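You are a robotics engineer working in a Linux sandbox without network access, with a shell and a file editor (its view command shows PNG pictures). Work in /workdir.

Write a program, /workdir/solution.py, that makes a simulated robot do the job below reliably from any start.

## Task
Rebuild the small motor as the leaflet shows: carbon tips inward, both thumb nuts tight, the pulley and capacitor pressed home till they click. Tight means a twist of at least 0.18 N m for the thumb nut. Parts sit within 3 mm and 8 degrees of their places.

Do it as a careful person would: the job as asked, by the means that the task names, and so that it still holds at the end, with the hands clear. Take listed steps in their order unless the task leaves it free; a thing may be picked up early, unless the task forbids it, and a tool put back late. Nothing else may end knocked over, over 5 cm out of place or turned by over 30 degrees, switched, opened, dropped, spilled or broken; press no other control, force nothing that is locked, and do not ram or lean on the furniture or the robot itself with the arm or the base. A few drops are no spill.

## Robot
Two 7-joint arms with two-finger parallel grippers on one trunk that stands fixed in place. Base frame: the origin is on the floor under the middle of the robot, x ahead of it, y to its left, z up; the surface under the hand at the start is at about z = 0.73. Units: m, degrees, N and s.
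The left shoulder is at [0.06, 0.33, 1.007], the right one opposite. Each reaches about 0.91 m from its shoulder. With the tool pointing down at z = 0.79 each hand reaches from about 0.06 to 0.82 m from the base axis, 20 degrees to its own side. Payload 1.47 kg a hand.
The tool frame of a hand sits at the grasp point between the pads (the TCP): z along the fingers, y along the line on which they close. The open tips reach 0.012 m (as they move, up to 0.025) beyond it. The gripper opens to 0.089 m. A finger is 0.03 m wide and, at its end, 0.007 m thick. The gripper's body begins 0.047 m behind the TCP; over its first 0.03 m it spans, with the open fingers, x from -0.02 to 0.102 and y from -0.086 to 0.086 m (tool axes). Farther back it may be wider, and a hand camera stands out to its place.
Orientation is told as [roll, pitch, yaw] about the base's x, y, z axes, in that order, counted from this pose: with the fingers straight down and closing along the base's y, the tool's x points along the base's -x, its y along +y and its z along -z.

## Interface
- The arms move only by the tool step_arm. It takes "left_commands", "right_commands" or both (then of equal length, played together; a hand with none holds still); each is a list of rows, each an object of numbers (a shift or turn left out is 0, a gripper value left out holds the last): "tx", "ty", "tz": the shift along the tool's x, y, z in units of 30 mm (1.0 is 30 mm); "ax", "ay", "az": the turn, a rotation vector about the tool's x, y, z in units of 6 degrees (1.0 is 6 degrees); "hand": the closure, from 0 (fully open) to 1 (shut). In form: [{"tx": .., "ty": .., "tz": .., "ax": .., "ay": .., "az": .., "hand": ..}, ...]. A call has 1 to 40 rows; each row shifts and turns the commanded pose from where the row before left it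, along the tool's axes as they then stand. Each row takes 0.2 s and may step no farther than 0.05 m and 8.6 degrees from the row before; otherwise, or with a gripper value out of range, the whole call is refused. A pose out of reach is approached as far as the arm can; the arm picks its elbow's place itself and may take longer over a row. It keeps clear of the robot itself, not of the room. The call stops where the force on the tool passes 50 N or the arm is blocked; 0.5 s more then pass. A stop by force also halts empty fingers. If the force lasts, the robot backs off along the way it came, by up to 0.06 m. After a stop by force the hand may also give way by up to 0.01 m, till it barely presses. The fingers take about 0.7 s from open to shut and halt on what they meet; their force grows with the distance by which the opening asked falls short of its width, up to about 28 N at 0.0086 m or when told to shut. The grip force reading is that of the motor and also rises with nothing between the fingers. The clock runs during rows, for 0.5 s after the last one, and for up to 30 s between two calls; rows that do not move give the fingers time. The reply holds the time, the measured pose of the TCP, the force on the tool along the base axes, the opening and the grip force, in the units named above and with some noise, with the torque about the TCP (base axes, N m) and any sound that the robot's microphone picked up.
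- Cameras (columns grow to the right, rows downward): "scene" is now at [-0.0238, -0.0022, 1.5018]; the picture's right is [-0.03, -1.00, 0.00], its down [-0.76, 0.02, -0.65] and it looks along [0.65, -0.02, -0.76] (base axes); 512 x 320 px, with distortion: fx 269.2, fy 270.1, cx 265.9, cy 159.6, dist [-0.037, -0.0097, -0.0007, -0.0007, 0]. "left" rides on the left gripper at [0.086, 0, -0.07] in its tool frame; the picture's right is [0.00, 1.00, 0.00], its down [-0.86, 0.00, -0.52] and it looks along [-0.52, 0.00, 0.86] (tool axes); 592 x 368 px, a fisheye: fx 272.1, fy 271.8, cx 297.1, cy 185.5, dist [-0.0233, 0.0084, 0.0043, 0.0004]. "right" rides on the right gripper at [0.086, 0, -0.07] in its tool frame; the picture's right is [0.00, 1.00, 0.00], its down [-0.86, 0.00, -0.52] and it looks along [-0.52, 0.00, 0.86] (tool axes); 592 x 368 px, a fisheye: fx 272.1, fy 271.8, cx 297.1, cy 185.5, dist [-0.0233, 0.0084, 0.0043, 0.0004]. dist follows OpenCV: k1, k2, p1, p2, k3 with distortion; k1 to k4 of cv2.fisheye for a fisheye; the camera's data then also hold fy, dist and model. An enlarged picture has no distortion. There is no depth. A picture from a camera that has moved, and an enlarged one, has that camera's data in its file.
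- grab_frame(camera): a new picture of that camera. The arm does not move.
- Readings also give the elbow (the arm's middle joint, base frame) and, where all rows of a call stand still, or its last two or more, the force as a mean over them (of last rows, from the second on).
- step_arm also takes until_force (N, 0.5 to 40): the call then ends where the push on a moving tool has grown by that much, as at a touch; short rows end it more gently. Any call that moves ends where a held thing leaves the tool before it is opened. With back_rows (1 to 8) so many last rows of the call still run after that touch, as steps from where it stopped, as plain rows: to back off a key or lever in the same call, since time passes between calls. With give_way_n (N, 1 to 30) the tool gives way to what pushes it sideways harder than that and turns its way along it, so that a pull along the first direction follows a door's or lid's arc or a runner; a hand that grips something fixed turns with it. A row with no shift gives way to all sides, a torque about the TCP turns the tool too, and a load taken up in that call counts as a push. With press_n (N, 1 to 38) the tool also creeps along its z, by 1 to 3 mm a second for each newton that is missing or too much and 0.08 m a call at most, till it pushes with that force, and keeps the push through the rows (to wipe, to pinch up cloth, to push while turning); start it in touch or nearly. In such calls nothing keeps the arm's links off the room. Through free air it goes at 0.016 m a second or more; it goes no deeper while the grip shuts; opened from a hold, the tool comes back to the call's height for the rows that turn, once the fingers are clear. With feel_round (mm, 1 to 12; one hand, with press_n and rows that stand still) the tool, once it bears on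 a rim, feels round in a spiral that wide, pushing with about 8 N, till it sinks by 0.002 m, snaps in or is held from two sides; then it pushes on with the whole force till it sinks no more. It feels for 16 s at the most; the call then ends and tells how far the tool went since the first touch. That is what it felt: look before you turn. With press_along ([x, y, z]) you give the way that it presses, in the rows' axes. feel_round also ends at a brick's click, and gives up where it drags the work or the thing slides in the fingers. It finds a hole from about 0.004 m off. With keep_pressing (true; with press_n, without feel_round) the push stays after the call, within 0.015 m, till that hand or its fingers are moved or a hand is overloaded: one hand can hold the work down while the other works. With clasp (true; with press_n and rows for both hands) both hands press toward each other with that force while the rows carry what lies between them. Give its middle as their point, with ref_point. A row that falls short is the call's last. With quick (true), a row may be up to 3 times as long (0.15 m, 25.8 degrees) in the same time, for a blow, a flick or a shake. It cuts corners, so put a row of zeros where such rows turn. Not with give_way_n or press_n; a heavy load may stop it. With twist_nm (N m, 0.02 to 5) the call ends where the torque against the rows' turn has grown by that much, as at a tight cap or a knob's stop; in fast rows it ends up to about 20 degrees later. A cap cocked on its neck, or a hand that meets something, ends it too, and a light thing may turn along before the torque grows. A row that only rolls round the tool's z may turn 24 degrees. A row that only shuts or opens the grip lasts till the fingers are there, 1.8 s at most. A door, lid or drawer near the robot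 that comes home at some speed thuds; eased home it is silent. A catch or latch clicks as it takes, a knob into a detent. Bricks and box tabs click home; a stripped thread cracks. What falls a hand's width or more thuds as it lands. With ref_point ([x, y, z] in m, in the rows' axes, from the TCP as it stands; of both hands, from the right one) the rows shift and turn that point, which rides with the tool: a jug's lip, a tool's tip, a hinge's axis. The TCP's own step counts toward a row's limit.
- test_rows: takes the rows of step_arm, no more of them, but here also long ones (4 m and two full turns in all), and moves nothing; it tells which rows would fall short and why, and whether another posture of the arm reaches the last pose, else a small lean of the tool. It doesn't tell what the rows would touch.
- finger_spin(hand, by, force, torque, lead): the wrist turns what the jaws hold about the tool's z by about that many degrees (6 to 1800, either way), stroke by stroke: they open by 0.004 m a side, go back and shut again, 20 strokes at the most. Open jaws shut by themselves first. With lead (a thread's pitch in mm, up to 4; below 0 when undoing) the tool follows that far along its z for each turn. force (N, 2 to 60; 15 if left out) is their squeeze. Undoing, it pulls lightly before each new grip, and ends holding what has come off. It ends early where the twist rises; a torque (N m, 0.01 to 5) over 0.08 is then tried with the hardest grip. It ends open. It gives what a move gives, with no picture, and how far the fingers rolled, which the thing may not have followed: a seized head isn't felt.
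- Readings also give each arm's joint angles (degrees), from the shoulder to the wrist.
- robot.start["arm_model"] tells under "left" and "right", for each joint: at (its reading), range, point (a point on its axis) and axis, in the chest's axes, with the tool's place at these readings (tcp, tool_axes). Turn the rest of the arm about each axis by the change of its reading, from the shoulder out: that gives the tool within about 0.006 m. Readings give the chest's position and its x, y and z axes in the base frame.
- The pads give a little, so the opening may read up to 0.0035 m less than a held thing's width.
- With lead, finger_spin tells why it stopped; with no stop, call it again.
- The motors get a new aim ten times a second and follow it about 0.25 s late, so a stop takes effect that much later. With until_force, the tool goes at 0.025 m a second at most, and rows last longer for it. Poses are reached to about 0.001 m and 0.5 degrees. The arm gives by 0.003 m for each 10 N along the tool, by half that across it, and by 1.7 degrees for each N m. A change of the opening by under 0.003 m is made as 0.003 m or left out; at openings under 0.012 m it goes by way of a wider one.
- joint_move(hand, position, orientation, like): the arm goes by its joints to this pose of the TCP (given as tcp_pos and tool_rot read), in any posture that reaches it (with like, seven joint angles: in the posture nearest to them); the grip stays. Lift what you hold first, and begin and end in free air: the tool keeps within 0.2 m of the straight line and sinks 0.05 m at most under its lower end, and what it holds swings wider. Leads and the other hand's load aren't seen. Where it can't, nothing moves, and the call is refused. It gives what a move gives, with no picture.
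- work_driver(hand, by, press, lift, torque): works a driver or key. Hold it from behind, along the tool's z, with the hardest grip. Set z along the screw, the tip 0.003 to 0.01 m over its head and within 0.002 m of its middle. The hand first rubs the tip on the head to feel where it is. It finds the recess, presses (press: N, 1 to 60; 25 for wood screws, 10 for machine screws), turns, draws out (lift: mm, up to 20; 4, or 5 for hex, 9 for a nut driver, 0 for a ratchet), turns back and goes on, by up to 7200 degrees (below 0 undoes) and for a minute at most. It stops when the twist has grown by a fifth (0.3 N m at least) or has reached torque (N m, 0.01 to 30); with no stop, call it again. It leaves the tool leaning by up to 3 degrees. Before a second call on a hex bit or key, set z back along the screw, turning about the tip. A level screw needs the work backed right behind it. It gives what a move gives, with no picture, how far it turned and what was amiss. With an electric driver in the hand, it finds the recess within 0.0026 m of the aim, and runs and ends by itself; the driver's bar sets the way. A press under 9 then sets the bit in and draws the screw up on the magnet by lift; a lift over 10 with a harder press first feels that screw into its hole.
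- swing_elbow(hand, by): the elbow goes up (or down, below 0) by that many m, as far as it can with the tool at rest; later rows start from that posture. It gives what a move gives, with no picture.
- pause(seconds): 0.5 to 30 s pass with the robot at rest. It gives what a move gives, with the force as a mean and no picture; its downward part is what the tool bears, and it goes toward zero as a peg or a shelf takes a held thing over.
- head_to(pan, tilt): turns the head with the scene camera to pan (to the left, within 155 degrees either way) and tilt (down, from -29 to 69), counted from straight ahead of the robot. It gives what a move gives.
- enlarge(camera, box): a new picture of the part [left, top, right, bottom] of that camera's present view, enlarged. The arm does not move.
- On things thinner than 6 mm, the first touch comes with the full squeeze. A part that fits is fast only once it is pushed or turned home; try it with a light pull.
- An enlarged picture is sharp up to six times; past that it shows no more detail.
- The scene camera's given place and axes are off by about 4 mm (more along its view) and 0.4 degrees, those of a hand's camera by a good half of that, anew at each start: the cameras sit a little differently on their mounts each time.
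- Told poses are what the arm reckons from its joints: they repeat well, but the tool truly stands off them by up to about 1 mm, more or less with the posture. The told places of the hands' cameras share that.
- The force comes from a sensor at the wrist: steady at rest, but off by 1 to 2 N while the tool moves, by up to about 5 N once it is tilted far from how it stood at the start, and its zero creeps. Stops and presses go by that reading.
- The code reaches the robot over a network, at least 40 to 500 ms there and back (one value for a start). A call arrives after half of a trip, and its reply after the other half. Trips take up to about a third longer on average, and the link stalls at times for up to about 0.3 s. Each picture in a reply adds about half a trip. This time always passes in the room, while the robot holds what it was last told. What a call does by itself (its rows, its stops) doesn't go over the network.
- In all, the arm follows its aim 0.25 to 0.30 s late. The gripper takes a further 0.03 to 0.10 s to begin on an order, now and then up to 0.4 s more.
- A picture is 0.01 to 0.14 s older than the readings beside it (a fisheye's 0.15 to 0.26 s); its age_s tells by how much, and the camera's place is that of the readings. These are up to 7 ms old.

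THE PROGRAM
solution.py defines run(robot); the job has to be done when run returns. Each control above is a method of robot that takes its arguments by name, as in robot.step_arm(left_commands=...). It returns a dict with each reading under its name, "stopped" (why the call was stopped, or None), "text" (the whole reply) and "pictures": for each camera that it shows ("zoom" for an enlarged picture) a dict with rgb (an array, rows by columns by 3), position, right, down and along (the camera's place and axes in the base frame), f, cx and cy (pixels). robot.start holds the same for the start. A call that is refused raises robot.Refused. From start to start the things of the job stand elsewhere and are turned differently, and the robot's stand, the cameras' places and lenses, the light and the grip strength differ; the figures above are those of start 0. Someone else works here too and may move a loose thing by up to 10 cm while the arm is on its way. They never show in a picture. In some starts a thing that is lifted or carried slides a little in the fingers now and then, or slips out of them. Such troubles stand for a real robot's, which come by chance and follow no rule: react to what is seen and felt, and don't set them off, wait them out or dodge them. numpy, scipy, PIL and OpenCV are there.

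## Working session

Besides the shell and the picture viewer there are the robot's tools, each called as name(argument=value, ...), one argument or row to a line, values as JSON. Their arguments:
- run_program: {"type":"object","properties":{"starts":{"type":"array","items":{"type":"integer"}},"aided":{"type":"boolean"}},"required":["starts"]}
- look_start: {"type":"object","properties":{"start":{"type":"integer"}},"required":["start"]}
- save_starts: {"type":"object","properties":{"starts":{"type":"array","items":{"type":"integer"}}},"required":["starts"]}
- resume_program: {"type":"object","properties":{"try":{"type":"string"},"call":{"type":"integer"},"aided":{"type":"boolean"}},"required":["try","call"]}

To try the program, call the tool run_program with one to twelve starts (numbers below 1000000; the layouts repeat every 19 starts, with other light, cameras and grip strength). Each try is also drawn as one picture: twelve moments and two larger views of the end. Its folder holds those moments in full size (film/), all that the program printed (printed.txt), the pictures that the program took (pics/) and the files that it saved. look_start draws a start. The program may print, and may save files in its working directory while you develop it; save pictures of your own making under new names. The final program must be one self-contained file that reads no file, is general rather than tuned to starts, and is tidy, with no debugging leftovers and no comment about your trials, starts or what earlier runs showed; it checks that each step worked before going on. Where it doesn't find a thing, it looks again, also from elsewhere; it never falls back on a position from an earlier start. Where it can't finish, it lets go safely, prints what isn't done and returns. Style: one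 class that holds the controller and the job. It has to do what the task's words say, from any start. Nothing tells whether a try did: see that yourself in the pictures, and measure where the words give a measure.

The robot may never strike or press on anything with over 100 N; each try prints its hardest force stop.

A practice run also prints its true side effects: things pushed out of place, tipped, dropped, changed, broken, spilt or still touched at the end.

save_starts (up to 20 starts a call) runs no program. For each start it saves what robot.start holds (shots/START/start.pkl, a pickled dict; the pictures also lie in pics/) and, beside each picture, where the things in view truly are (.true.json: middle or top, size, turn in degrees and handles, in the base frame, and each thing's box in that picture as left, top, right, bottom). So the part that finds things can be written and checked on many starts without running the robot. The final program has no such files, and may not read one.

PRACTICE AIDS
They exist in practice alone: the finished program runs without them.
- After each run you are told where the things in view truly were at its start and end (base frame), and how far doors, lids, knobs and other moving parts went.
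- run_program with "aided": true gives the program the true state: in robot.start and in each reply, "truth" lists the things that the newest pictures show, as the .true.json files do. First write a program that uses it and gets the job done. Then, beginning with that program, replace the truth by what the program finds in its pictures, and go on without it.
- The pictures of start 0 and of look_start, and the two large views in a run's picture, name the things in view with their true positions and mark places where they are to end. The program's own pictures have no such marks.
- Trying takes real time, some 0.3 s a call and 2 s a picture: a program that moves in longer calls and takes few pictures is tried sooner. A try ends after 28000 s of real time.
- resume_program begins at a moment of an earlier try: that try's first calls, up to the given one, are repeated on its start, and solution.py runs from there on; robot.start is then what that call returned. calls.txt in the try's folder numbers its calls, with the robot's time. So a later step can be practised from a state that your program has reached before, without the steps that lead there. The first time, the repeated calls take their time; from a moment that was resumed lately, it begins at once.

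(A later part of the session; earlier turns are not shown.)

```bash
cd /workdir; cat dev/g_job.py | head -520
```

```text
# ---------------------------------------------------------------- the job

SAFE = TABLE + 172          # the hand and its load travel above this height
SHAFT_TOP = 142.0
PROBES = ((0, 0), (1.4, 0), (-1.4, 0), (0, 1.2), (0, -1.2), (2.7, 0), (-2.7, 0), (0, 0))   # where to try a part that balks
SETBACKS = (RuntimeError, ValueError, IndexError, cv2.error)
MOST_SETBACKS = 9           # in one step
SURE = 0.68                 # the score above which a find is taken for true


def step(kind, at, gates, drop=0.0, yaw=0, entered=2.5, fastening=None):
    """A part's place on the base, and the heights at which it may meet something on its way down.

    It may fall by drop, and it has found its way once it is less than entered above its seat."""
    return SimpleNamespace(kind=kind, local=pose(at, turn(Z, yaw)), gates=[gate - at[2] for gate in gates], drop=drop,
                           entered=entered, fastening=fastening)


LEAFLET = [
    step("bearing", (0, 0, 0), (4,), 3.2),
    step("plate", (0, 0, 16), (STUD_TOP,), 3),
    step("holder", (0, 30.3, 21), (25,), yaw=180, entered=2.0),
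    step("holder", (0, -30.3, 21), (25,), entered=2.0),
    *(step("sleeve", (*stud, 21), (STUD_TOP,), 6, entered=4) for stud in STUDS),
    step("stator", (0, 0, 40), (STUD_TOP - 11,), 3),
    step("rotor", (0, 0, 1), (25, 16, 9)),
    *(step("sleeve", (*stud, 75), (STUD_TOP,), 6, entered=4) for stud in STUDS),
    step("fan", (0, 0, 90.3), (SHAFT_TOP,), 3, entered=4),
    step("bracket", (0, 0, 105), (STUD_TOP,), 3),
    *(step("washer", (*stud, 113), (STUD_TOP,), 5) for stud in STUDS),
    step("bearing", (0, 0, 113), (SHAFT_TOP, 118), 4),
    *(step("nut", (*stud, 115), (STUD_TOP,), entered=7.8, fastening="thread") for stud in STUDS),
    step("capacitor", (*CLIP, 0), (9,), entered=12, fastening="click"),
    step("pulley", (0, 0, 125.5), (SHAFT_TOP,), entered=9, fastening="click"),
]
KINDS = [place.kind for place in LEAFLET]


def thing(kind, T, score=1.0):
    return SimpleNamespace(kind=kind, shape=SHAPES[kind], T=T, score=score, information=belief(8, 15), detours=None)


def middle_of(item):
    return carry(item.T, item.shape.middle)


def solids_of(things):
    return np.concatenate([np.zeros((0, 18, 4))] + [planes_at(item.T, item.shape.planes) for item in things])


class MotorBuilder:
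    """Finds the parts with the cameras and puts the motor together; a RuntimeError stands for a setback."""

    def __init__(self, robot):
        self.robot = robot
        self.lenses = {name: {key: value for key, value in picture.items() if key != "rgb"}
                       for name, picture in robot.start["pictures"].items()}
        chest = 1000 * np.array(robot.start["chest position"])
        self.arms = {name: SimpleNamespace(name=name, side=side, shoulder=chest + (60, 330 * side, 0), mount=np.eye(4),
                                           berth=np.array([330.0, 580 * side, 1010]), opening=WIDEST, load=None, parked=False)
                     for name, side in (("left", 1), ("right", -1))}
        self.read(robot.start)
        for arm in self.arms.values():
            arm.aim = arm.tool
        self.head_mount = np.eye(4)
        self.fixtures, self.loose, self.built = {}, [], []
        self.prepared, self.clicked = False, False
        self.setbacks, self.misses, self.doubts = 0, [], []

    @property
    def base(self):
        return self.fixtures["base"]

    def things(self, but=None):
        return [item for item in (*self.fixtures.values(), *self.loose, *self.built) if item is not but]

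    # ------------------------------------------------------------ moving

    def read(self, reply):
        for name, arm in self.arms.items():
            if name + "_tcp_pos" in reply:
                R = Rotation.from_euler("xyz", reply[name + "_tool_rot"], degrees=True).as_matrix() @ FINGERS_DOWN
                arm.tool = pose(1000 * np.array(reply[name + "_tcp_pos"]), R)
                arm.force, arm.torque = np.array(reply[name + "_force"]), np.array(reply[name + "_torque"])
                arm.width, arm.joints = 1000 * reply[name + "_grip_width"], reply[name + "_joint angles"]

    def call(self, control, **arguments):
        try:
            reply = getattr(self.robot, control)(**arguments)
        except self.robot.Refused as refusal:
            raise RuntimeError(f"{control} was refused: {refusal}") from refusal
        self.read(reply)
        self.clicked |= "snap" in reply["text"]
        return reply

    def drive(self, arm, poses, **options):
        """Take the tool through the poses, one a row; gives the last reply."""
        arm.parked = False
        for first in range(0, len(poses), 40):
            some = poses[first:first + 40]
            reply = self.call("step_arm", **{arm.name + "_commands": rows_through([arm.aim] + some, arm.opening)}, **options)
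            if reply["stopped"] or "out of reach" in reply["text"]:
                arm.aim = arm.tool
                break
            arm.aim = some[-1]
        return reply

    def glide(self, arm, goal, stride=40, still=0):
        """Go straight to the goal, through free air."""
        if not self.follow(arm, between(arm.aim, goal, stride), still):
            raise RuntimeError(f"the {arm.name} hand does not reach where it should")

    def follow(self, arm, poses, still):
        """Pass through the poses in free air, and after still rows learn from where the tool rests; whether it gets there."""
        stopped = self.drive(arm, poses + poses[-1:] * still)["stopped"]
        if stopped:
            raise RuntimeError(f"the {arm.name} hand was stopped: {stopped}")
        arrived = arm.aim is not arm.tool
        if arrived and still:
            arm.aim = nudged(arm.aim, 0.6 * difference(arm.tool, arm.aim))
        return arrived

    def settle_at(self, arm, goal, tolerance=0.4):
        """Go to the goal, and correct for where the tool truly comes to rest."""
        for _ in range(3):
            self.glide(arm, goal, 15, still=1)
            if norm(difference(arm.tool, goal)[:3] * (1, 1, 0.5)) < tolerance:
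                break

    def grip(self, arm, opening):
        arm.opening = float(np.clip(opening, 0, WIDEST))
        self.drive(arm, [arm.aim])

    def raised(self, arm, tools):
        """These poses, each as much higher as the hand, its load and the wrist need to travel safely."""
        skyline = height_map(self.things(), (600, 0), 800, SAFE, (15, 60), 5.0)
        points = np.vstack(gripper_points(round(arm.opening)))
        if arm.load:
            points = np.vstack([points, carry(arm.load.grip, arm.load.shape.skin)])
        x, y, z = posture(arm.shoulder, tools)[0].T
        rises = np.maximum(sunk(skyline, tools, points), height_at(skyline, x, y, 1) + 50 - z)
        return [shifted(tool, max(rise, 0) * Z) for tool, rise in zip(tools, rises)]

    def travel(self, arm, goal, still=2):
        """Go to the goal, once the other hand is out of the way; an arm that gets twisted comes anew, by its joints."""
        for other in self.arms.values():
            if other is not arm and not other.parked:
                self.park(other)
        for detour in (carry(self.base.T, (-150 * arm.side, -70, 260)), arm.berth):
            if self.cross(arm, goal, still) and not twisted(arm.joints):
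                return
            self.rest_at(arm, detour)
            self.swing(arm, within_reach(arm.shoulder, shifted(self.raised(arm, goal[None])[0], 55 * Z)))
        if not self.cross(arm, goal, still):
            raise RuntimeError(f"the {arm.name} hand does not reach where it should")

    def cross(self, arm, goal, still):
        """Go straight up, across above everything, and straight down to the goal; whether the hand gets there."""
        start = arm.aim
        if norm(difference(goal, start)[:2]) < 3 and norm(difference(goal, start)[3:]) < 0.05:
            return self.follow(arm, between(start, goal, 40), still)
        first, last = (posture(arm.shoulder, tool)[2] for tool in (start, goal))
        first += 360 * round((arm.side * arm.joints[6] - first) / 360)
        count = int(max(norm(goal[:3, 3] - start[:3, 3]) / 40, (abs(last - first) + angle_between(start[:3, 2], goal[:3, 2])) / 7)) + 1
        blends = [(1 - s) * start + s * goal for s in np.linspace(0, 1, count + 1)]
        way = [tool_at(arm.shoulder, T[:3, 3], unit(T[:3, 2]), roll) for T, roll in zip(blends, np.linspace(first, last, count + 1))]
        way = self.raised(arm, np.array(way))
        heights = np.array([T[2, 3] for T in way])
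        arch = np.minimum(np.maximum.accumulate(heights), np.maximum.accumulate(heights[::-1])[::-1])
        way = [shifted(T, rise * Z) for T, rise in zip(way, arch - heights)]
        poses = [start]
        for corner in (*way, goal):
            for T in between(poses[-1], corner, 45, 8.3):
                poses += between(poses[-1], within_reach(arm.shoulder, T), 48, 8.4)
        return self.follow(arm, poses[1:], still)

    def swing(self, arm, goal):
        """Go to the goal by the joints, into the easy posture, unless there is no such way."""
        angles = Rotation.from_matrix(goal[:3, :3] @ FINGERS_DOWN).as_euler("xyz", degrees=True)
        with contextlib.suppress(RuntimeError):
            reply = self.call("joint_move", hand=arm.name, position=(goal[:3, 3] / 1000).tolist(), orientation=angles.tolist(),
                              like=easy_joints(arm.shoulder, goal))
            arm.aim = arm.tool if reply["stopped"] else goal

    def rest_at(self, arm, position):
        """Bring the hand to a place high above everything, fingers down, and straighten the arm out there."""
        goal = within_reach(arm.shoulder, tool_at(arm.shoulder, position, -Z, 0))
        if not self.cross(arm, goal, still=0) or abs(arm.joints[2]) > 20 or abs(arm.joints[4]) > 40:
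            self.swing(arm, goal)

    def park(self, arm):
        """Bring the hand to its own side, out of the other's way and out of the head's view."""
        self.rest_at(arm, arm.berth)
        arm.parked = True

    # ------------------------------------------------------------ looking

    def zoom(self, camera, box, mount):
        return read_view(self.call("enlarge", camera=camera, box=[int(side) for side in box])["pictures"]["zoom"], mount)

    def look(self, arm, points):
        """A sharp view of these points from the hand's camera."""
        pixels = np.array([raw_pixel(self.lenses[arm.name], arm.tool @ CAMERA, point) for point in points])
        pixels = np.clip(pixels, 0, (592, 368))
        size = min(max(np.ptp(pixels, axis=0).max() + 16, 100), 368)
        corner = np.clip((pixels.min(0) + pixels.max(0) - size) / 2, 0, (592 - size, 368 - size))
        view = self.zoom(arm.name, [*corner, *(corner + size)], arm.mount)
        view.fingers = finger_planes(arm.tool, arm.width)
        return view

    def close_up(self, arm, item, margin):
        points = carry(item.T, thinned(item.shape.skin, 80))
        return self.look(arm, points + margin * unit(points - middle_of(item)))

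    def seeing(self, view, item, *more):
        """The view, aware of what stands between the camera and this thing."""
        near = [other for other in (*self.things(item), *more) if other is not item and "board" not in other.kind
                and norm(middle_of(other) - middle_of(item)) < other.shape.radius + item.shape.radius + 100]
        return SimpleNamespace(**{**vars(view), "blockers": np.concatenate([view.fingers, solids_of(near)])})

    def viewpoint(self, arm, point, yaw, lean, aside=0.0):
        """A safe pose from which the camera faces the point, or looks past it; the yaw counts from the arm's direction."""
        R = tool_frame(np.degrees(np.arctan2(*(point - arm.shoulder)[1::-1])) + 180 + yaw, lean)
        camera = pose(R=R) @ CAMERA
        tool = pose(point - camera[:3, 3] + aside * R[:, 1], R)
        rise = self.raised(arm, tool[None])[0][2, 3] - tool[2, 3]
        tool = shifted(tool, camera[:3, 2] * min(rise, 290) / camera[2, 2])
        return self.raised(arm, within_reach(arm.shoulder, tool)[None])[0]

    def slanting_viewpoint(self, arm, part, next_tool):
        """A pose from which the part shows well, on the slant, and otherwise than from the tool's next pose."""
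        middle, points = middle_of(part), carry(part.T, thinned(part.shape.skin, 60))
        others = solids_of([item for item in self.things(part) if not same_place(part.shape, part.T, item.shape, item.T, Z)])
        yaw, next_eye = posture(arm.shoulder, next_tool)[2], carry(next_tool, CAMERA[:3, 3]) + 45 * Z

        def drawbacks(choice):
            tool = self.viewpoint(arm, middle, choice[0], 31, choice[1])
            eye = carry(tool, CAMERA[:3, 3])
            crossing = max(0, -arm.side * tool[1, 3] - 150) / 50
            alike = max(0, 45 - angle_between(eye - middle, next_eye - middle)) / 12
            return (6 * hidden(points, eye, others, 1.0).mean() + abs(angle_between(eye - middle, Z) - 36) / 12 + crossing + alike
                    + abs(choice[0] - yaw) / 120 + min(strain(arm.shoulder, shifted(tool, (arm.shoulder - middle) / 500)), 20) / 2)

        yaws = np.clip(yaw, -60, 60) + np.array([0, -50, 50])
        turned, aside = sorted(itertools.product(yaws, (-210, 210)), key=drawbacks)[self.setbacks // 2 % 3]
        return self.viewpoint(arm, middle, turned, 31, aside)

    def find_fixtures(self):
        """Find the boards, the base and the leaflet from the head, turning it further if they don't show."""
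        for pan, tilt in ((0, 52), (0, 42), (20, 52), (-20, 52), (0, 62)):
            self.call("head_to", pan=pan, tilt=tilt)
            view = self.zoom("scene", (0, 0, 512, 320), self.head_mount)
            found = find_fixtures(view, TABLE)
            if found and min(score for score, _ in found.values()) > 0.5:
                self.fixtures = {name: thing(name, T) for name, (_, T) in found.items()}
                self.table, self.head = table_outline(view, TABLE), view
                return
        raise RuntimeError("the motor's base and the boards are not to be seen")

    def calibrate_hand(self, arm):
        """Learn how the hand's camera truly sits, and where the base is, from several views of the base."""
        base, sightings = self.base, []
        for yaw, lean in ((0, 31), (90, 20), (45, -5), (-45, 45), (-90, 10)):
            self.travel(arm, self.viewpoint(arm, carry(base.T, 40 * Z), yaw * arm.side, lean))
            view = self.look(arm, carry(base.T, base.shape.skin[::20] * (1.15 if sightings else 1.5)))
            view.blockers = view.fingers
            starts = match_templates(base.shape, view, middle_of(base), TABLE, 12 if sightings else 45,
                                     [turn(Z, a) @ base.T[:3, :3] for a in range(-6, 7, 2)], 1)
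            fit = sharp_fit(base.shape, starts[0], [view], belief(8, 1.5, 3), reaches=(5, 3, 2, 1.2, 0.7))
            if fit.support > 0.4:
                sightings.append(("base", view, fit))
< truncated lines 272-283 >
...), (0, 60))))
        pixels = np.array([raw_pixel(self.lenses["scene"], self.head.T, corner) for corner in corners])
        low, high = np.maximum(pixels.min(0), 0), np.minimum(pixels.max(0), (512, 320))
        size = np.array([176, 110])
        counts = np.ceil((high - low - 30) / (size - 30)).astype(int)
        corners = itertools.product(*(np.linspace(a, max(a, b), n) for a, b, n in zip(low, high - size, counts)))
        return [self.zoom("scene", (*corner, *(corner + size)), self.head_mount) for corner in corners]

    def calibrate_head(self, views):
        """Learn how the head's camera truly sits from the base, whose place the hands have measured, and the boards."""
        found, sightings = find_fixtures(self.head, TABLE), []
        for name, view in itertools.product(("base", "left board", "right board"), views):
            T = found[name][1]
            if in_frame(view, project(view, T[:3, 3])[0], 50):
                sightings.append((name, view, sharp_fit(SHAPES[name], T, [view], belief(15, 1.5, 3), reaches=(6, 4, 2.5, 1.5))))
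        priors = {name: (self.fixtures[name].T, belief((30, 30, 0.3), 0.05, 5)) for name in ("left board", "right board")}
        self.head_mount, poses = calibrate([s for s in sightings if s[2].support > 0.3], {**priors, "base": (self.base.T, belief(0.4, 0.1))})
        for view in (*views, self.head):
            view.T = view.told @ self.head_mount
        self.table = table_outline(self.head, TABLE)
        self.fixtures["leaflet"].T = find_fixtures(self.head, TABLE)["leaflet"][1]
        for name in priors:
            self.fixtures[name].T = poses[name]

    def level_at(self, points):
        """The height of the table or the board under the points."""
        boards = [self.fixtures[name].T for name in ("left board", "right board")]
        over = [(np.abs(carry(inverse(T), points)[..., :2]) < (129, 139)).all(-1) for T in boards]
        return np.select(over, [T[2, 3] for T in boards], TABLE)[()]

    def headroom(self, shape, T):
        """By how much the shape is clear of what it may lie on: the table, a board, its rails, a peg's shoulder or the motor."""
        points = carry(T, shape.skin)
        ground = self.level_at(points)
        for item in (*self.fixtures.values(), *self.built):
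            for planes, corners in zip(planes_at(item.T, item.shape.planes), item.shape.corners):
                top, sides = carry(item.T, corners)[:, 2].max(), planes[np.abs(planes[:, 2]) < 0.5]
                if top < points[:, 2].min() + 9.5 and np.ptp(corners[:, :2], axis=0).max() > 9:
                    under = (sides[:, 3] - at_height(points[:, :2], top) @ sides[:, :3].T).min(1) > 1.8
                    ground = np.where(under, np.maximum(ground, top), ground)
        return np.min(points[:, 2] - ground)

    def grounded(self, shape, T, way, snap=0.0):
        """T slid along the way till the shape is on what it lies on, if it is in that or less than snap above it."""
        gap = self.headroom(shape, T)
        return shifted(T, -gap * np.clip(way / way[2], -1.5, 1.5)) if gap < snap else T

    def find_parts(self, views, kinds, level_at, least=0.5):
        """Add to the loose parts those of these kinds that the views show; level_at gives the height of the ground."""
        eye, screens = views[0].T[:3, 3], solids_of([self.fixtures["leaflet"], *self.built])
        allowed = lambda point: (within(self.table, point) > 5 and not hidden(np.array([point]), eye, screens, 3)[0])
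        finds = [(thing(kind, T, score), view) for kind in kinds for view in views
                 for score, T in find_kind(SHAPES[kind], view, level_at, allowed)]
        self.adopt([part for part, _ in finds], eye, least)
        sure = [part for part in self.loose + self.built if part.score > SURE]
        for kind in filter(self.lacking, kinds):
            doubtful = [(part, view) for part, view in sorted(finds, key=lambda find: -find[0].score) if part.kind == kind
                        and not any(same_place(part.shape, part.T, other.shape, other.T, eye) for other in sure)]
            self.adopt([thing(kind, T, score - 0.05) for part, view in doubtful[:6]
                        for score, T in find_leaning(part.shape, part.T, view)], eye, least)

    def adopt(self, found, eye, least):
        """Keep the best of the loose parts and these finds, as many of a kind as the motor has, and each thing once."""
        for part in found:
            part.T = self.grounded(part.shape, part.T, eye - middle_of(part), -2.5)
            part.score -= 0.1 * sum(kind == part.kind and norm(middle_of(part) - point) < 20 for kind, point in self.doubts)
        found, self.loose = [part for part in found if part.score > least] + self.loose, []
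        for part in sorted(found, key=lambda part: -part.score):
            known = self.loose + self.built
            wanted = sum(other.kind == part.kind for other in known) < KINDS.count(part.kind)
            if wanted and not any(same_place(part.shape, part.T, other.shape, other.T, eye) for other in known):
                self.loose.append(part)

    def lacking(self, kind):
        """Whether a part of this kind is neither built in nor surely seen."""
        return sum(part.kind == kind and part.score > SURE for part in self.loose + self.built) < KINDS.count(kind)

    def nearer_arm(self, point):
        return min(self.arms.values(), key=lambda arm: norm(arm.shoulder - point))

    def search_motor(self, place):
        """Look from both sides for a part that has come to lie in its place, askew on it, or on the base."""
        part = thing(place.kind, self.base.T @ place.local)
        for arm in self.arms.values():
            self.travel(arm, self.slanting_viewpoint(arm, part, tool_at(arm.shoulder, middle_of(part), -Z, 0)))
            view = self.seeing(self.register(arm), part)
            part.local, part.T = place.local, self.base.T @ place.local
            if not place.fastening and sits_at(part.shape, part.T, [view]) and self.seated(arm, part):
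                return self.enter(part)
            fit = locate(part.shape, view, middle_of(part) + 3 * Z, foot(part.shape, part.T) + 3, 15)
            if fit and fit.score > 0.95 and not any(item.kind == part.kind and norm(middle_of(item) - carry(fit.T, part.shape.middle)) < 12
                                                    for item in self.built):
                return self.loose.append(thing(place.kind, fit.T, fit.score))
            for level in {self.base.T[2, 3], part.T[2, 3]}:
                self.find_parts([view], [place.kind], lambda point: level, 0.8)
            if not self.lacking(place.kind):
                return

    def search_table(self, kind):
        """Look for a missing part all over the table, with the hands' cameras."""
        for aside, back in itertools.product((0, -260, -520, 260, 520), (-100, 130)):
            if not self.lacking(kind):
                return
            point = carry(self.base.T, (aside, back, 0))
            arm = self.nearer_arm(point)
            self.travel(arm, self.viewpoint(arm, point, 0, 31))
            view = self.look(arm, point + at_height(circle_points(220, n=8), 0))
            view.blockers = view.fingers
            self.find_parts([view], [kind], self.level_at, SURE)

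    def note(self, part, fit, view, afresh=False):
        """Take a fit into what is known of a loose part: afresh, that is only about how high it lies."""
        shape, centre = part.shape, pose(part.shape.middle)
        if afresh:
            before, known = shifted(fit.T, (foot(shape, part.T) + 3 - foot(shape, fit.T)) * Z), belief((50, 50, 4), 30)
        else:
            before, known = part.T, loosened(part.information, np.linalg.inv(belief(0.5, 0.4)))
        T, part.information = merged(fit.T @ centre, trusted(shape, fit, view, 0.03 if afresh else 0.012), before @ centre, known)
        T = T @ inverse(centre)
        level = levelled(shape, T)
        part.T = T if self.on_motor(part) else self.grounded(shape, level, np.linalg.inv(part.information)[:3, 2], 3.5 * (level is not T))
        part.score = fit.score

    def inspect(self, arm, part, next_tool):
        """Look at a loose part on the slant, to see how it lies."""
        middle = middle_of(part)
        self.travel(arm, self.slanting_viewpoint(arm, part, next_tool))
        view = self.look(arm, middle + at_height(circle_points(part.shape.radius + 45, n=8), 0))
        fit = locate(part.shape, self.seeing(view, part), middle, foot(part.shape, part.T), 16)
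        if not fit or fit.score < 0.75:
            self.doubts.append((part.kind, middle))
            self.loose = [other for other in self.loose if other is not part]
            raise RuntimeError(f"the {part.kind} is not where it was")
        self.note(part, fit, view, afresh=True)

    def sight(self, arm):
        """Measure how the held part sits in the fingers."""
        part = arm.load
        if not self.holds(arm):
            raise RuntimeError(f"the {part.kind} has slipped out of the fingers")
        part.T, pinch, centre = arm.tool @ part.grip, arm.tool @ part.pinch, pose(part.shape.middle)
        view = self.seeing(self.close_up(arm, part, 8), part)
        fit = fit_held(part.shape, part.T, view, pinch)
        if fit.support < 0.35:
            raise RuntimeError(f"the {part.kind} does not show in the fingers")
        seen, taken = (fit.T @ centre, trusted(part.shape, fit, view, 0.012)), arm.tool @ part.taken @ centre
        known = belief_about(pinch, taken, (1.5, 0.5, 0.6), (0.7, 4, 0.7))
        if surprise(*seen, taken, known) > 3.5:
            known = belief_about(pinch, taken, (8, 0.5, 8), (1.5, 20, 1.5))
        part.T = merged(*seen, taken, known)[0] @ inverse(centre)
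        part.grip = inverse(arm.tool) @ part.T

    def register(self, arm):
        """Measure the base, and with it the motor; gives the view."""
        base, load = self.base, [arm.load] if arm.load else []
        points = np.vstack([carry(item.T, thinned(item.shape.skin, 80)) for item in (base, *self.built)])
        view = self.look(arm, points)
        starts = [shifted(base.T, by) for by in (0 * X, 2 * X, -2 * X, 2 * Y, -2 * Y)]
        fit = self.fit_base(starts, self.seeing(view, base, *load))
        if fit.support < 0.35:
            view = self.look(arm, points + 110 * unit((points - middle_of(base)) * (1, 1, 0)))
            view.blockers = view.fingers
            rotations = [turn(Z, yaw) @ base.T[:3, :3] for yaw in range(-45, 46, 3)]
            elsewhere = self.fit_base(match_templates(base.shape, view, middle_of(base), TABLE + 1.5, 110, rotations), view)
            fit = elsewhere if elsewhere.support > max(fit.support, 0.4) else fit
        if fit.support < 0.3:
            raise RuntimeError("the base is not where it was")
        base.T = fit.T
        for item in self.built:
            item.T = base.T @ item.local
        return view

    def fit_base(self, starts, view):
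        """The first good fit of the base from these starts, or else the best."""
        fits = []
        for T in starts:
            level = pose(T[:3, 3], aligning(T[:3, 2], Z) @ T[:3, :3])
            fits.append(sharp_fit(self.base.shape, T, [view], belief((2, 2, 0.7), 0.15, 1), level, (3.0, 2.0, 1.2, 0.7, 0.5)))
            if fits[-1].support > 0.7:
                break
        return max(fits, key=lambda fit: fit.support, default=SimpleNamespace(support=0.0))

    def seated(self, arm, part):
        """Whether the part shows at its place, from where the hand is or else on the slant; in a pocket, from both at once."""
        pocketed, first = part.kind in ("holder", "bearing"), self.register(arm)
        before, part.T = self.base.T, self.base.T @ part.local
        if not pocketed and sits_at(part.shape, part.T, [self.seeing(first, part)]):
            return True
        self.travel(arm, self.slanting_viewpoint(arm, part, arm.tool))
        views = [self.register(arm)] + pocketed * [first]
        first.T, part.T = self.base.T @ inverse(before) @ first.T, self.base.T @ part.local
        return sits_at(part.shape, part.T, [self.seeing(view, part) for view in views])

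    # ------------------------------------------------------------ planning

    def rate(self, part, T, holds, slacks=(4.5, 2.5, 10), drop=0.0, rise=40.0):
        shoulders = {name: arm.shoulder for name, arm in self.arms.items()}
        return rate_grasps(part.kind, T, holds, self.things(part), shoulders, slacks, drop, rise, self.misses)

    def motor_top(self):
        return max(carry(item.T, item.shape.skin)[:, 2].max() for item in (self.base, *self.built))

    def rate_place(self, part, place, holds, drop):
        target = self.base.T @ place.local
        leaves = self.rate(part, target, holds, (2.2,), drop, self.motor_top() + 12 - target[2, 3])
        for leave in leaves:
            leave.final = True
            if place.fastening == "thread" and not spins_true(leave.hold):
                leave.cost = np.inf
        return leaves

    def free_spots(self, part):
        """Bare, flat places in front of the base and to each side of it, where the part can be set down."""
        ground = height_map(self.things(part), self.base.T[:2, 3], 750, TABLE, (0,), 5.0)
        heights = ground.layers[0].reshape(ground.size, -1)
        points = np.dstack([ground.origin + ground.cell * (np.moveaxis(np.indices(heights.shape), 0, -1) + 0.5), heights])
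        inland = np.zeros(heights.shape, np.uint8)
        cv2.fillConvexPoly(inland, np.int32((self.table[:, ::-1] - ground.origin[::-1]) / ground.cell), 1)
        flat = cv2.morphologyEx(heights, cv2.MORPH_GRADIENT, np.ones((3, 3))) < 1
        room = ground.cell * ndimage.distance_transform_edt(flat & (inland > 0) & (heights < self.level_at(points) + 1))
        merits = [np.minimum(room, 100) - 0.15 * norm(points - carry(self.base.T, seed)) for seed in ((0, -120, 0), (-300, 0, 0), (300, 0, 0))]
        best = {np.unravel_index(merit.argmax(), merit.shape) for merit in merits}
        return [points[index] for index in best if room[index] > min(part.shape.radius + 5, room.max() - 1)]

    def stops(self, part, holds):
        """The leavings for each way in which the part can rest on each free spot; a fall, a topple or a roll costs more."""
        found, shape = [], part.shape
        for spot, R in itertools.product(self.free_spots(part), attitudes(shape, 45)):
            T = pose(spot - R @ shape.middle, R)
            T = shifted(T, (spot[2] - foot(shape, T)) * Z)
            rolls = part.kind not in PERIODS and abs(R[2, 2]) < 0.5
            risk = 8 * (carry(T, shape.middle)[2] > spot[2] + 45) + 3 * rolls * abs(R[1, 2]) * (within(self.table, spot) < 130)
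            found.append(self.rate(part, T, holds, (4.5,), 10.0))
            for leave in found[-1]:
                leave.cost += risk + 0.5 * leave.lift
        return found

    def plan(self, part, place, near=None):
```

```bash
cd /workdir; sed -n 268,286p dev/g_job.py; echo ......; sed -n 520,823p dev/g_job.py
```

```text
                                     [turn(Z, a) @ base.T[:3, :3] for a in range(-6, 7, 2)], 1)
            fit = sharp_fit(base.shape, starts[0], [view], belief(8, 1.5, 3), reaches=(5, 3, 2, 1.2, 0.7))
            if fit.support > 0.4:
                sightings.append(("base", view, fit))
                base.T = pose((*fit.T[:2, 3], base.T[2, 3]), aligning(fit.T[:3, 2], Z) @ fit.T[:3, :3])
        if len(sightings) < 3:
            raise RuntimeError(f"the {arm.name} camera does not make out the base")
        arm.mount, poses = calibrate(sightings, {"base": (base.T, belief((10, 10, 0.7), 0.15, 3))})
        base.T = poses["base"]

    def survey(self):
        """Sharp views from the head that cover the table, with both hands out of the way."""
        for arm in self.arms.values():
            if not arm.parked:
                self.park(arm)
        corners = carry(self.base.T, list(itertools.product((-600, 600), (-235, 280), (0, 60))))
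        pixels = np.array([raw_pixel(self.lenses["scene"], self.head.T, corner) for corner in corners])
        low, high = np.maximum(pixels.min(0), 0), np.minimum(pixels.max(0), (512, 320))
        size = np.array([176, 110])
......
    def plan(self, part, place, near=None):
        """The cost, taking and leaving that best bring the part on towards its place; near is the taking planned before.

        Where no way shows, there is no leaving, and the taking is only a pose to look from."""
        holds = grasps(part.kind)
        takes, leaves = self.rate(part, part.T, holds), self.rate_place(part, place, holds, place.drop)
        for take in takes if near else ():
            take.cost += 1.5 * (take.hand != near.hand or norm(difference(take.tool, near.tool)[3:]) > 0.15)
        best = best_pair(takes, leaves)
        if near and best[0] > REGRASP + 4:
            part.detours = part.detours or detours(self.stops(part, holds), leaves)
            best = min(best, best_pair(takes, part.detours), key=lambda pair: pair[0])
        if best[0] < np.inf:
            return best
        arm = self.nearer_arm(middle_of(part))
        return 20.0, SimpleNamespace(hand=arm.name, tool=self.viewpoint(arm, middle_of(part), 0, 10), opening=WIDEST), None

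    def present_hold(self, arm):
        return SimpleNamespace(**{**vars(arm.load.hold), "T": inverse(arm.load.grip)})

    # ------------------------------------------------------------ handling

    def holds(self, arm):
        """Whether the fingers are still kept apart by their load."""
        return arm.width > arm.opening + 3

    def hover(self, part, place):
        """Measure the part from two sides, ending above it; gives the taking and the leaving."""
        _, take, _ = self.plan(part, place)
        self.inspect(self.arms[take.hand], part, take.tool)
        _, take, leave = self.plan(part, place, take)
        for _ in range(4):
            arm = self.arms[take.hand]
            arm.opening = take.opening
            top = carry(part.T, part.shape.skin)[:, 2].max()
            self.travel(arm, shifted(take.tool, max(35, top + 35 - take.tool[2, 3]) * Z) if leave else take.tool)
            view = self.seeing(self.close_up(arm, part, 12), part)
            fit = follow_up(part.shape, part.T, view, 12)
            if fit.score < 0.7:
                break
            self.note(part, fit, view)
            poised, (_, take, leave) = leave is not None, self.plan(part, place, take)
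            if not leave:
                raise RuntimeError(f"no way shows to take the {part.kind}")
            if poised and take.hand == arm.name and norm(difference(take.tool, arm.aim)[3:]) < 0.15:
                return take, leave
        self.misses.append(take.tool)
        raise RuntimeError(f"the {part.kind} does not lie as it did")

    def pick(self, part, take, leave):
        """Come down round the part and close the fingers on it."""
        arm = self.arms[take.hand]
        arm.opening = take.opening
        self.misses.append(take.tool)
        self.settle_at(arm, shifted(take.tool, (arm.aim[2, 3] - take.tool[2, 3]) * Z), 1.0)
        tips, bottom = carry(take.tool, fingertip(take.hold.width) * Z), foot(part.shape, part.T)
        flat = part.kind == "washer" and tips[2] > bottom    # so slight a hold is had only with the fingertips right on the ground
        near, end = shifted(take.tool, 3 * Z), shifted(take.tool, -2.5 * flat * Z)
        if self.drive(arm, between(arm.aim, near, 5) + between(near, end, 1.5), until_force=6)["stopped"]:
            if arm.tool[2, 3] > take.tool[2, 3] + 2.5:
                raise RuntimeError(f"the fingers met something on their way to the {part.kind}")
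            self.glide(arm, shifted(arm.tool, (fingertip(take.hold.width) - fingertip(take.opening)) * Z))
        self.grip(arm, take.hold.width - 10)
        if not -4 < arm.width - take.hold.width < 2:
            self.grip(arm, take.opening)
            raise RuntimeError(f"the fingers did not close on the {part.kind}")
        planned, up = inverse(take.tool) @ part.T, unit(arm.tool[2, :3] * (1, 0, 1))
        leave.part, part.hold = leave.tool @ planned, take.hold
        part.grip = part.taken = shifted(planned, (inverse(arm.tool) @ take.tool)[:3, 3] * (1, 0, 1))
        part.pinch = pose(carry(inverse(take.hold.T), take.hold.pivot), np.c_[np.cross(Y, up), Y, up])
        self.misses.pop()
        self.loose = [other for other in self.loose if other is not part]
        arm.load = part

    def release(self, arm, opening):
        """Open the fingers, and draw the hand straight up."""
        self.grip(arm, opening)
        arm.load = None
        self.glide(arm, within_reach(arm.shoulder, self.raised(arm, arm.aim[None])[0]), 25, still=2)

    def set_down(self, arm, leave):
        """Lay the held part on a free spot, by feel."""
        part, near = arm.load, shifted(leave.tool, (leave.lift + 7) * Z)
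        self.travel(arm, shifted(near, 30 * Z), still=1)
        self.drive(arm, between(arm.aim, near, 4) + between(near, shifted(near, -9 * Z), 1.2), until_force=4)
        part.T, held = arm.tool @ part.grip, self.holds(arm)
        part.T = shifted(part.T, -self.headroom(part.shape, part.T) * Z)
        self.release(arm, leave.opening)
        if not held:
            raise RuntimeError(f"the {part.kind} has slipped out of the fingers")
        self.loose.append(part)

    def lower(self, arm, seat, place, end, free):
        """Lower the held part by feel towards end mm above its seat, easing it where it binds; gives how far above it stays."""
        for _ in range(4):
            heights = [arm.aim[2, 3] - seat[2, 3]]
            while len(heights) == 1 or heights[-1] > end:
                slow = any(-4 < heights[-1] - gate < 8 for gate in (*place.gates, end))
                heights.append(max(heights[-1] - (1.5 if slow else 5), end))
            stopped = self.drive(arm, [shifted(seat, height * self.base.T[:3, 2]) for height in heights[1:]], until_force=6)["stopped"]
            short = arm.tool[2, 3] - seat[2, 3]
            if not stopped or not max(place.entered, end + 1.5) < short < place.gates[0] - 7:
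                break
            seat = shifted(seat, (arm.tool[:3, 3] - seat[:3, 3] + np.clip(0.15 * (arm.force - free), -0.8, 0.8)) * (1, 1, 0))
        return short

    def lookout(self, arm, above):
        """A pose beside this one from which the camera sees the base past the fingers and their load."""
        points, ahead = carry(self.base.T, at_height(circle_points(1, n=24) * (70, 56), 0)), unit(np.cross(above[:3, 1], -Z))

        def drawbacks(tool):
            camera, load = tool @ CAMERA, planes_at(tool @ arm.load.grip, arm.load.shape.planes)
            rows = np.array([raw_pixel(self.lenses[arm.name], camera, point)[1] for point in points])
            unseen = hidden(points, camera[:3, 3], np.concatenate([finger_planes(tool, arm.width), load])) | (np.abs(rows - 184) > 180)
            return max(unseen.mean(), 0.3) + norm(tool[:3, 3] - above[:3, 3]) / 500

        shifts = itertools.product((25, 60, 95, 130), (0, -60, 60, -110, 110))
        return min((within_reach(arm.shoulder, shifted(above, np.cross(Z, ahead) * aside - ahead * back)) for back, aside in shifts),
                   key=drawbacks)

    def come_over(self, arm, leave, place):
        """Bring the held part over the motor, measure both, and plan anew if it has slid in the fingers; gives the leaving."""
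        part = arm.load
        for _ in range(2):
            local = inverse(self.base.T) @ leave.part
            above = shifted(leave.tool, (self.motor_top() + 10 - foot(part.shape, leave.part)) * Z)
            self.travel(arm, self.lookout(arm, above))
            self.register(arm)
            self.sight(arm)
            slid = difference(leave.tool @ part.grip @ pose(part.shape.middle), leave.part @ pose(part.shape.middle))
            if norm(slid[:3]) < 3 and norm(slid[3:]) < 0.1:
                part.local = local
                return leave
            leaves = self.rate_place(part, place, [self.present_hold(arm)], place.drop and place.drop + 3)
            leave = next(leave for leave in leaves if leave.hand == arm.name)
            if leave.cost == np.inf:
                break
        raise RuntimeError(f"the {part.kind} has slid too far in the fingers")

    def insert(self, arm, leave, place):
        """Lower the held part onto its seat; where it balks, measure it again and try a little to one side."""
        part = arm.load
        for attempt, (ahead, aside) in enumerate(PROBES):
            if attempt:
                self.sight(arm)
            seat = self.base.T @ part.local @ inverse(part.grip)
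            across = unit(seat[:3, 1] * (1, 1, 0))
            seat = shifted(seat, ahead * np.cross(across, Z) + aside * across)
            if not attempt:
                self.glide(arm, shifted(seat, (arm.aim[2, 3] - seat[2, 3]) * Z), still=1)
            poised = shifted(seat, (place.gates[0] + 6) * self.base.T[:3, 2])
            if arm.aim[2, 3] > poised[2, 3] + 15 and self.drive(arm, between(arm.aim, poised, 5), until_force=8)["stopped"]:
                break
            self.settle_at(arm, poised)
            self.clicked, free = False, arm.force
            short = self.lower(arm, seat, place, leave.lift if leave.lift > 0.5 else -2, free)
            entered = short < max(place.entered, leave.lift + 1.3, min(place.entered + 0.6 * attempt, 6.5))
            if not self.holds(arm):
                raise RuntimeError(f"the {part.kind} has slipped out of the fingers")
            if entered and (place.fastening != "click" or self.press_home(arm, free)):
                return
            self.glide(arm, shifted(arm.aim, (seat[2, 3] + place.gates[0] + 6 - arm.aim[2, 3]) * Z), 5, still=1)
        self.misses.append(leave.tool)
        raise RuntimeError(f"the {part.kind} does not go home")

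    def press_home(self, arm, free):
        """Press the held part down; whether it has clicked, or else withstands a light pull."""
        for force in (30, 38):
            if not self.clicked:
                self.drive(arm, [arm.aim] * 10, press_n=force, press_along=(-arm.aim[2, :3]).tolist())
                arm.aim = arm.tool
        for _ in range(9):
            if self.clicked or arm.force[2] < free[2] - 6:
                return True
            self.glide(arm, shifted(arm.aim, 2 * Z))
        return False

    def screw_down(self, arm, place):
        """Spin the nut down its stud till it is tight; whether it has made all its turns on the way."""
        over_stud = lambda tips: pose(carry(self.base.T, (*place.local[:2, 3], tips + fingertip(arm.load.hold.width))),
                                      aligning(arm.tool[:3, 2], -self.base.T[:3, 2]) @ arm.tool[:3, :3])
        rolled, stalls = 0, 0
        for call in range(8):
            astray = difference(arm.tool, over_stud(126))
            if call or norm(astray[:2]) > 1.5 or norm(astray[3:]) > 0.04:
                self.grip(arm, 34)
                self.settle_at(arm, over_stud(126 if call else 129), 0.6)
            reply = self.call("finger_spin", hand=arm.name, by=1800, force=15, torque=0.3, lead=1.0)
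            arm.aim, arm.opening = arm.tool, 34
            rolled += abs(reply.get("fingers rolled", 0))
            stalls = stalls + 1 if "twist" in (reply["stopped"] or "") else 0
            if stalls > 1 or (stalls and rolled > 1900):
                return rolled > 1900
        raise RuntimeError("the nut does not come tight")

    def enter(self, part):
        part.T, part.score = self.base.T @ part.local, 1.0
        self.built.append(part)
        self.setbacks, self.misses = 0, []

    def put(self, arm, leave, place):
        """Set the held part in its place and fasten it if it is of that kind; whether it then sits."""
        part = arm.load
        leave = self.come_over(arm, leave, place)
        self.insert(arm, leave, place)
        fast = self.screw_down(arm, place) if place.fastening == "thread" else place.fastening and self.clicked
        self.release(arm, max(leave.opening, arm.opening))
        if fast or self.seated(arm, part):
            return True
        self.misses.append(leave.tool)
        self.loose.append(part)
        return False

    # ------------------------------------------------------------ the whole job

    def prepare(self):
        for arm in self.arms.values():
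            self.park(arm)
        self.find_fixtures()
        for arm in self.arms.values():
            self.calibrate_hand(arm)
        views = self.survey()
        self.calibrate_head(views)
        self.find_parts(views, set(KINDS), self.level_at)
        self.prepared = True

    def fit(self, place):
        """Do one step of the leaflet; the part is taken anew where it has to be held otherwise, or has come to sit askew."""
        parts = [part for part in self.loose if part.kind == place.kind]
        if not parts:
            raise RuntimeError(f"no {place.kind} is to be seen")
        part = min(parts, key=lambda part: self.plan(part, place)[0] + 20 * (part.score < SURE) - 50 * self.on_motor(part))
        for _ in range(6):
            take, leave = self.hover(part, place)
            self.pick(part, take, leave)
            if not leave.final:
                self.set_down(self.arms[take.hand], leave)
            elif self.put(self.arms[take.hand], leave, place):
                return self.enter(part)
        raise RuntimeError(f"the {part.kind} can't be brought to sit in its place")

    def on_motor(self, part):
        return bool((np.abs(carry(inverse(self.base.T), middle_of(part))[:2]) < (75, 60)).all())

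    def free_hands(self):
        """Set down whatever a hand still holds."""
        for arm in self.arms.values():
            arm.aim = arm.tool
            if arm.load and self.holds(arm):
                stops = self.stops(arm.load, [self.present_hold(arm), arm.load.hold])
                leave = min((leave for leave in itertools.chain(*stops) if leave.hand == arm.name), key=lambda leave: leave.cost)
                if leave.cost == np.inf:
                    raise RuntimeError(f"there is no room to set the {arm.load.kind} down")
                self.set_down(arm, leave)
            arm.load = None

    def recover(self):
        """After a setback: free the hands, and find anew all parts that are not where they were."""
        place = LEAFLET[len(self.built)]
        self.free_hands()
        views = self.survey()
        self.loose = [part for part in self.loose if part.kind != place.kind and any(still_there(part.shape, part.T, view) for view in views)]
        self.find_parts(views, {kind for kind in KINDS if self.lacking(kind)}, self.level_at)
        for part in [part for part in self.loose if part.kind == place.kind and part.score < SURE]:
            with contextlib.suppress(RuntimeError):
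                arm = self.nearer_arm(middle_of(part))
                self.inspect(arm, part, tool_at(arm.shoulder, middle_of(part), -Z, 0))
        if self.lacking(place.kind):
            self.search_motor(place)
            self.search_table(place.kind)

    def withdraw(self):
        """Let go of any load on firm ground, and take both hands clear of the work."""
        with contextlib.suppress(*SETBACKS):
            self.free_hands()
        for arm in self.arms.values():
            with contextlib.suppress(*SETBACKS):
                if arm.load:
                    self.drive(arm, between(arm.aim, shifted(arm.aim, (TABLE - arm.aim[2, 3]) * Z), 4), until_force=5)
                    self.release(arm, arm.load.hold.width + 8)
                if not arm.parked:
                    self.park(arm)

    def run(self):
        trouble = None
        while len(self.built) < len(LEAFLET) and self.setbacks <= MOST_SETBACKS:
            try:
                if not self.prepared:
                    self.prepare()
                elif trouble:
                    self.recover()
                else:
                    self.fit(LEAFLET[len(self.built)])
                trouble = None
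            except SETBACKS as setback:
                trouble = setback
                self.setbacks += 1
        self.withdraw()
        if len(self.built) < len(LEAFLET):
            print(f"Not done, because {trouble}. Still to fit: {', '.join(KINDS[len(self.built):])}.")


def run(robot):
    MotorBuilder(robot).run()
```

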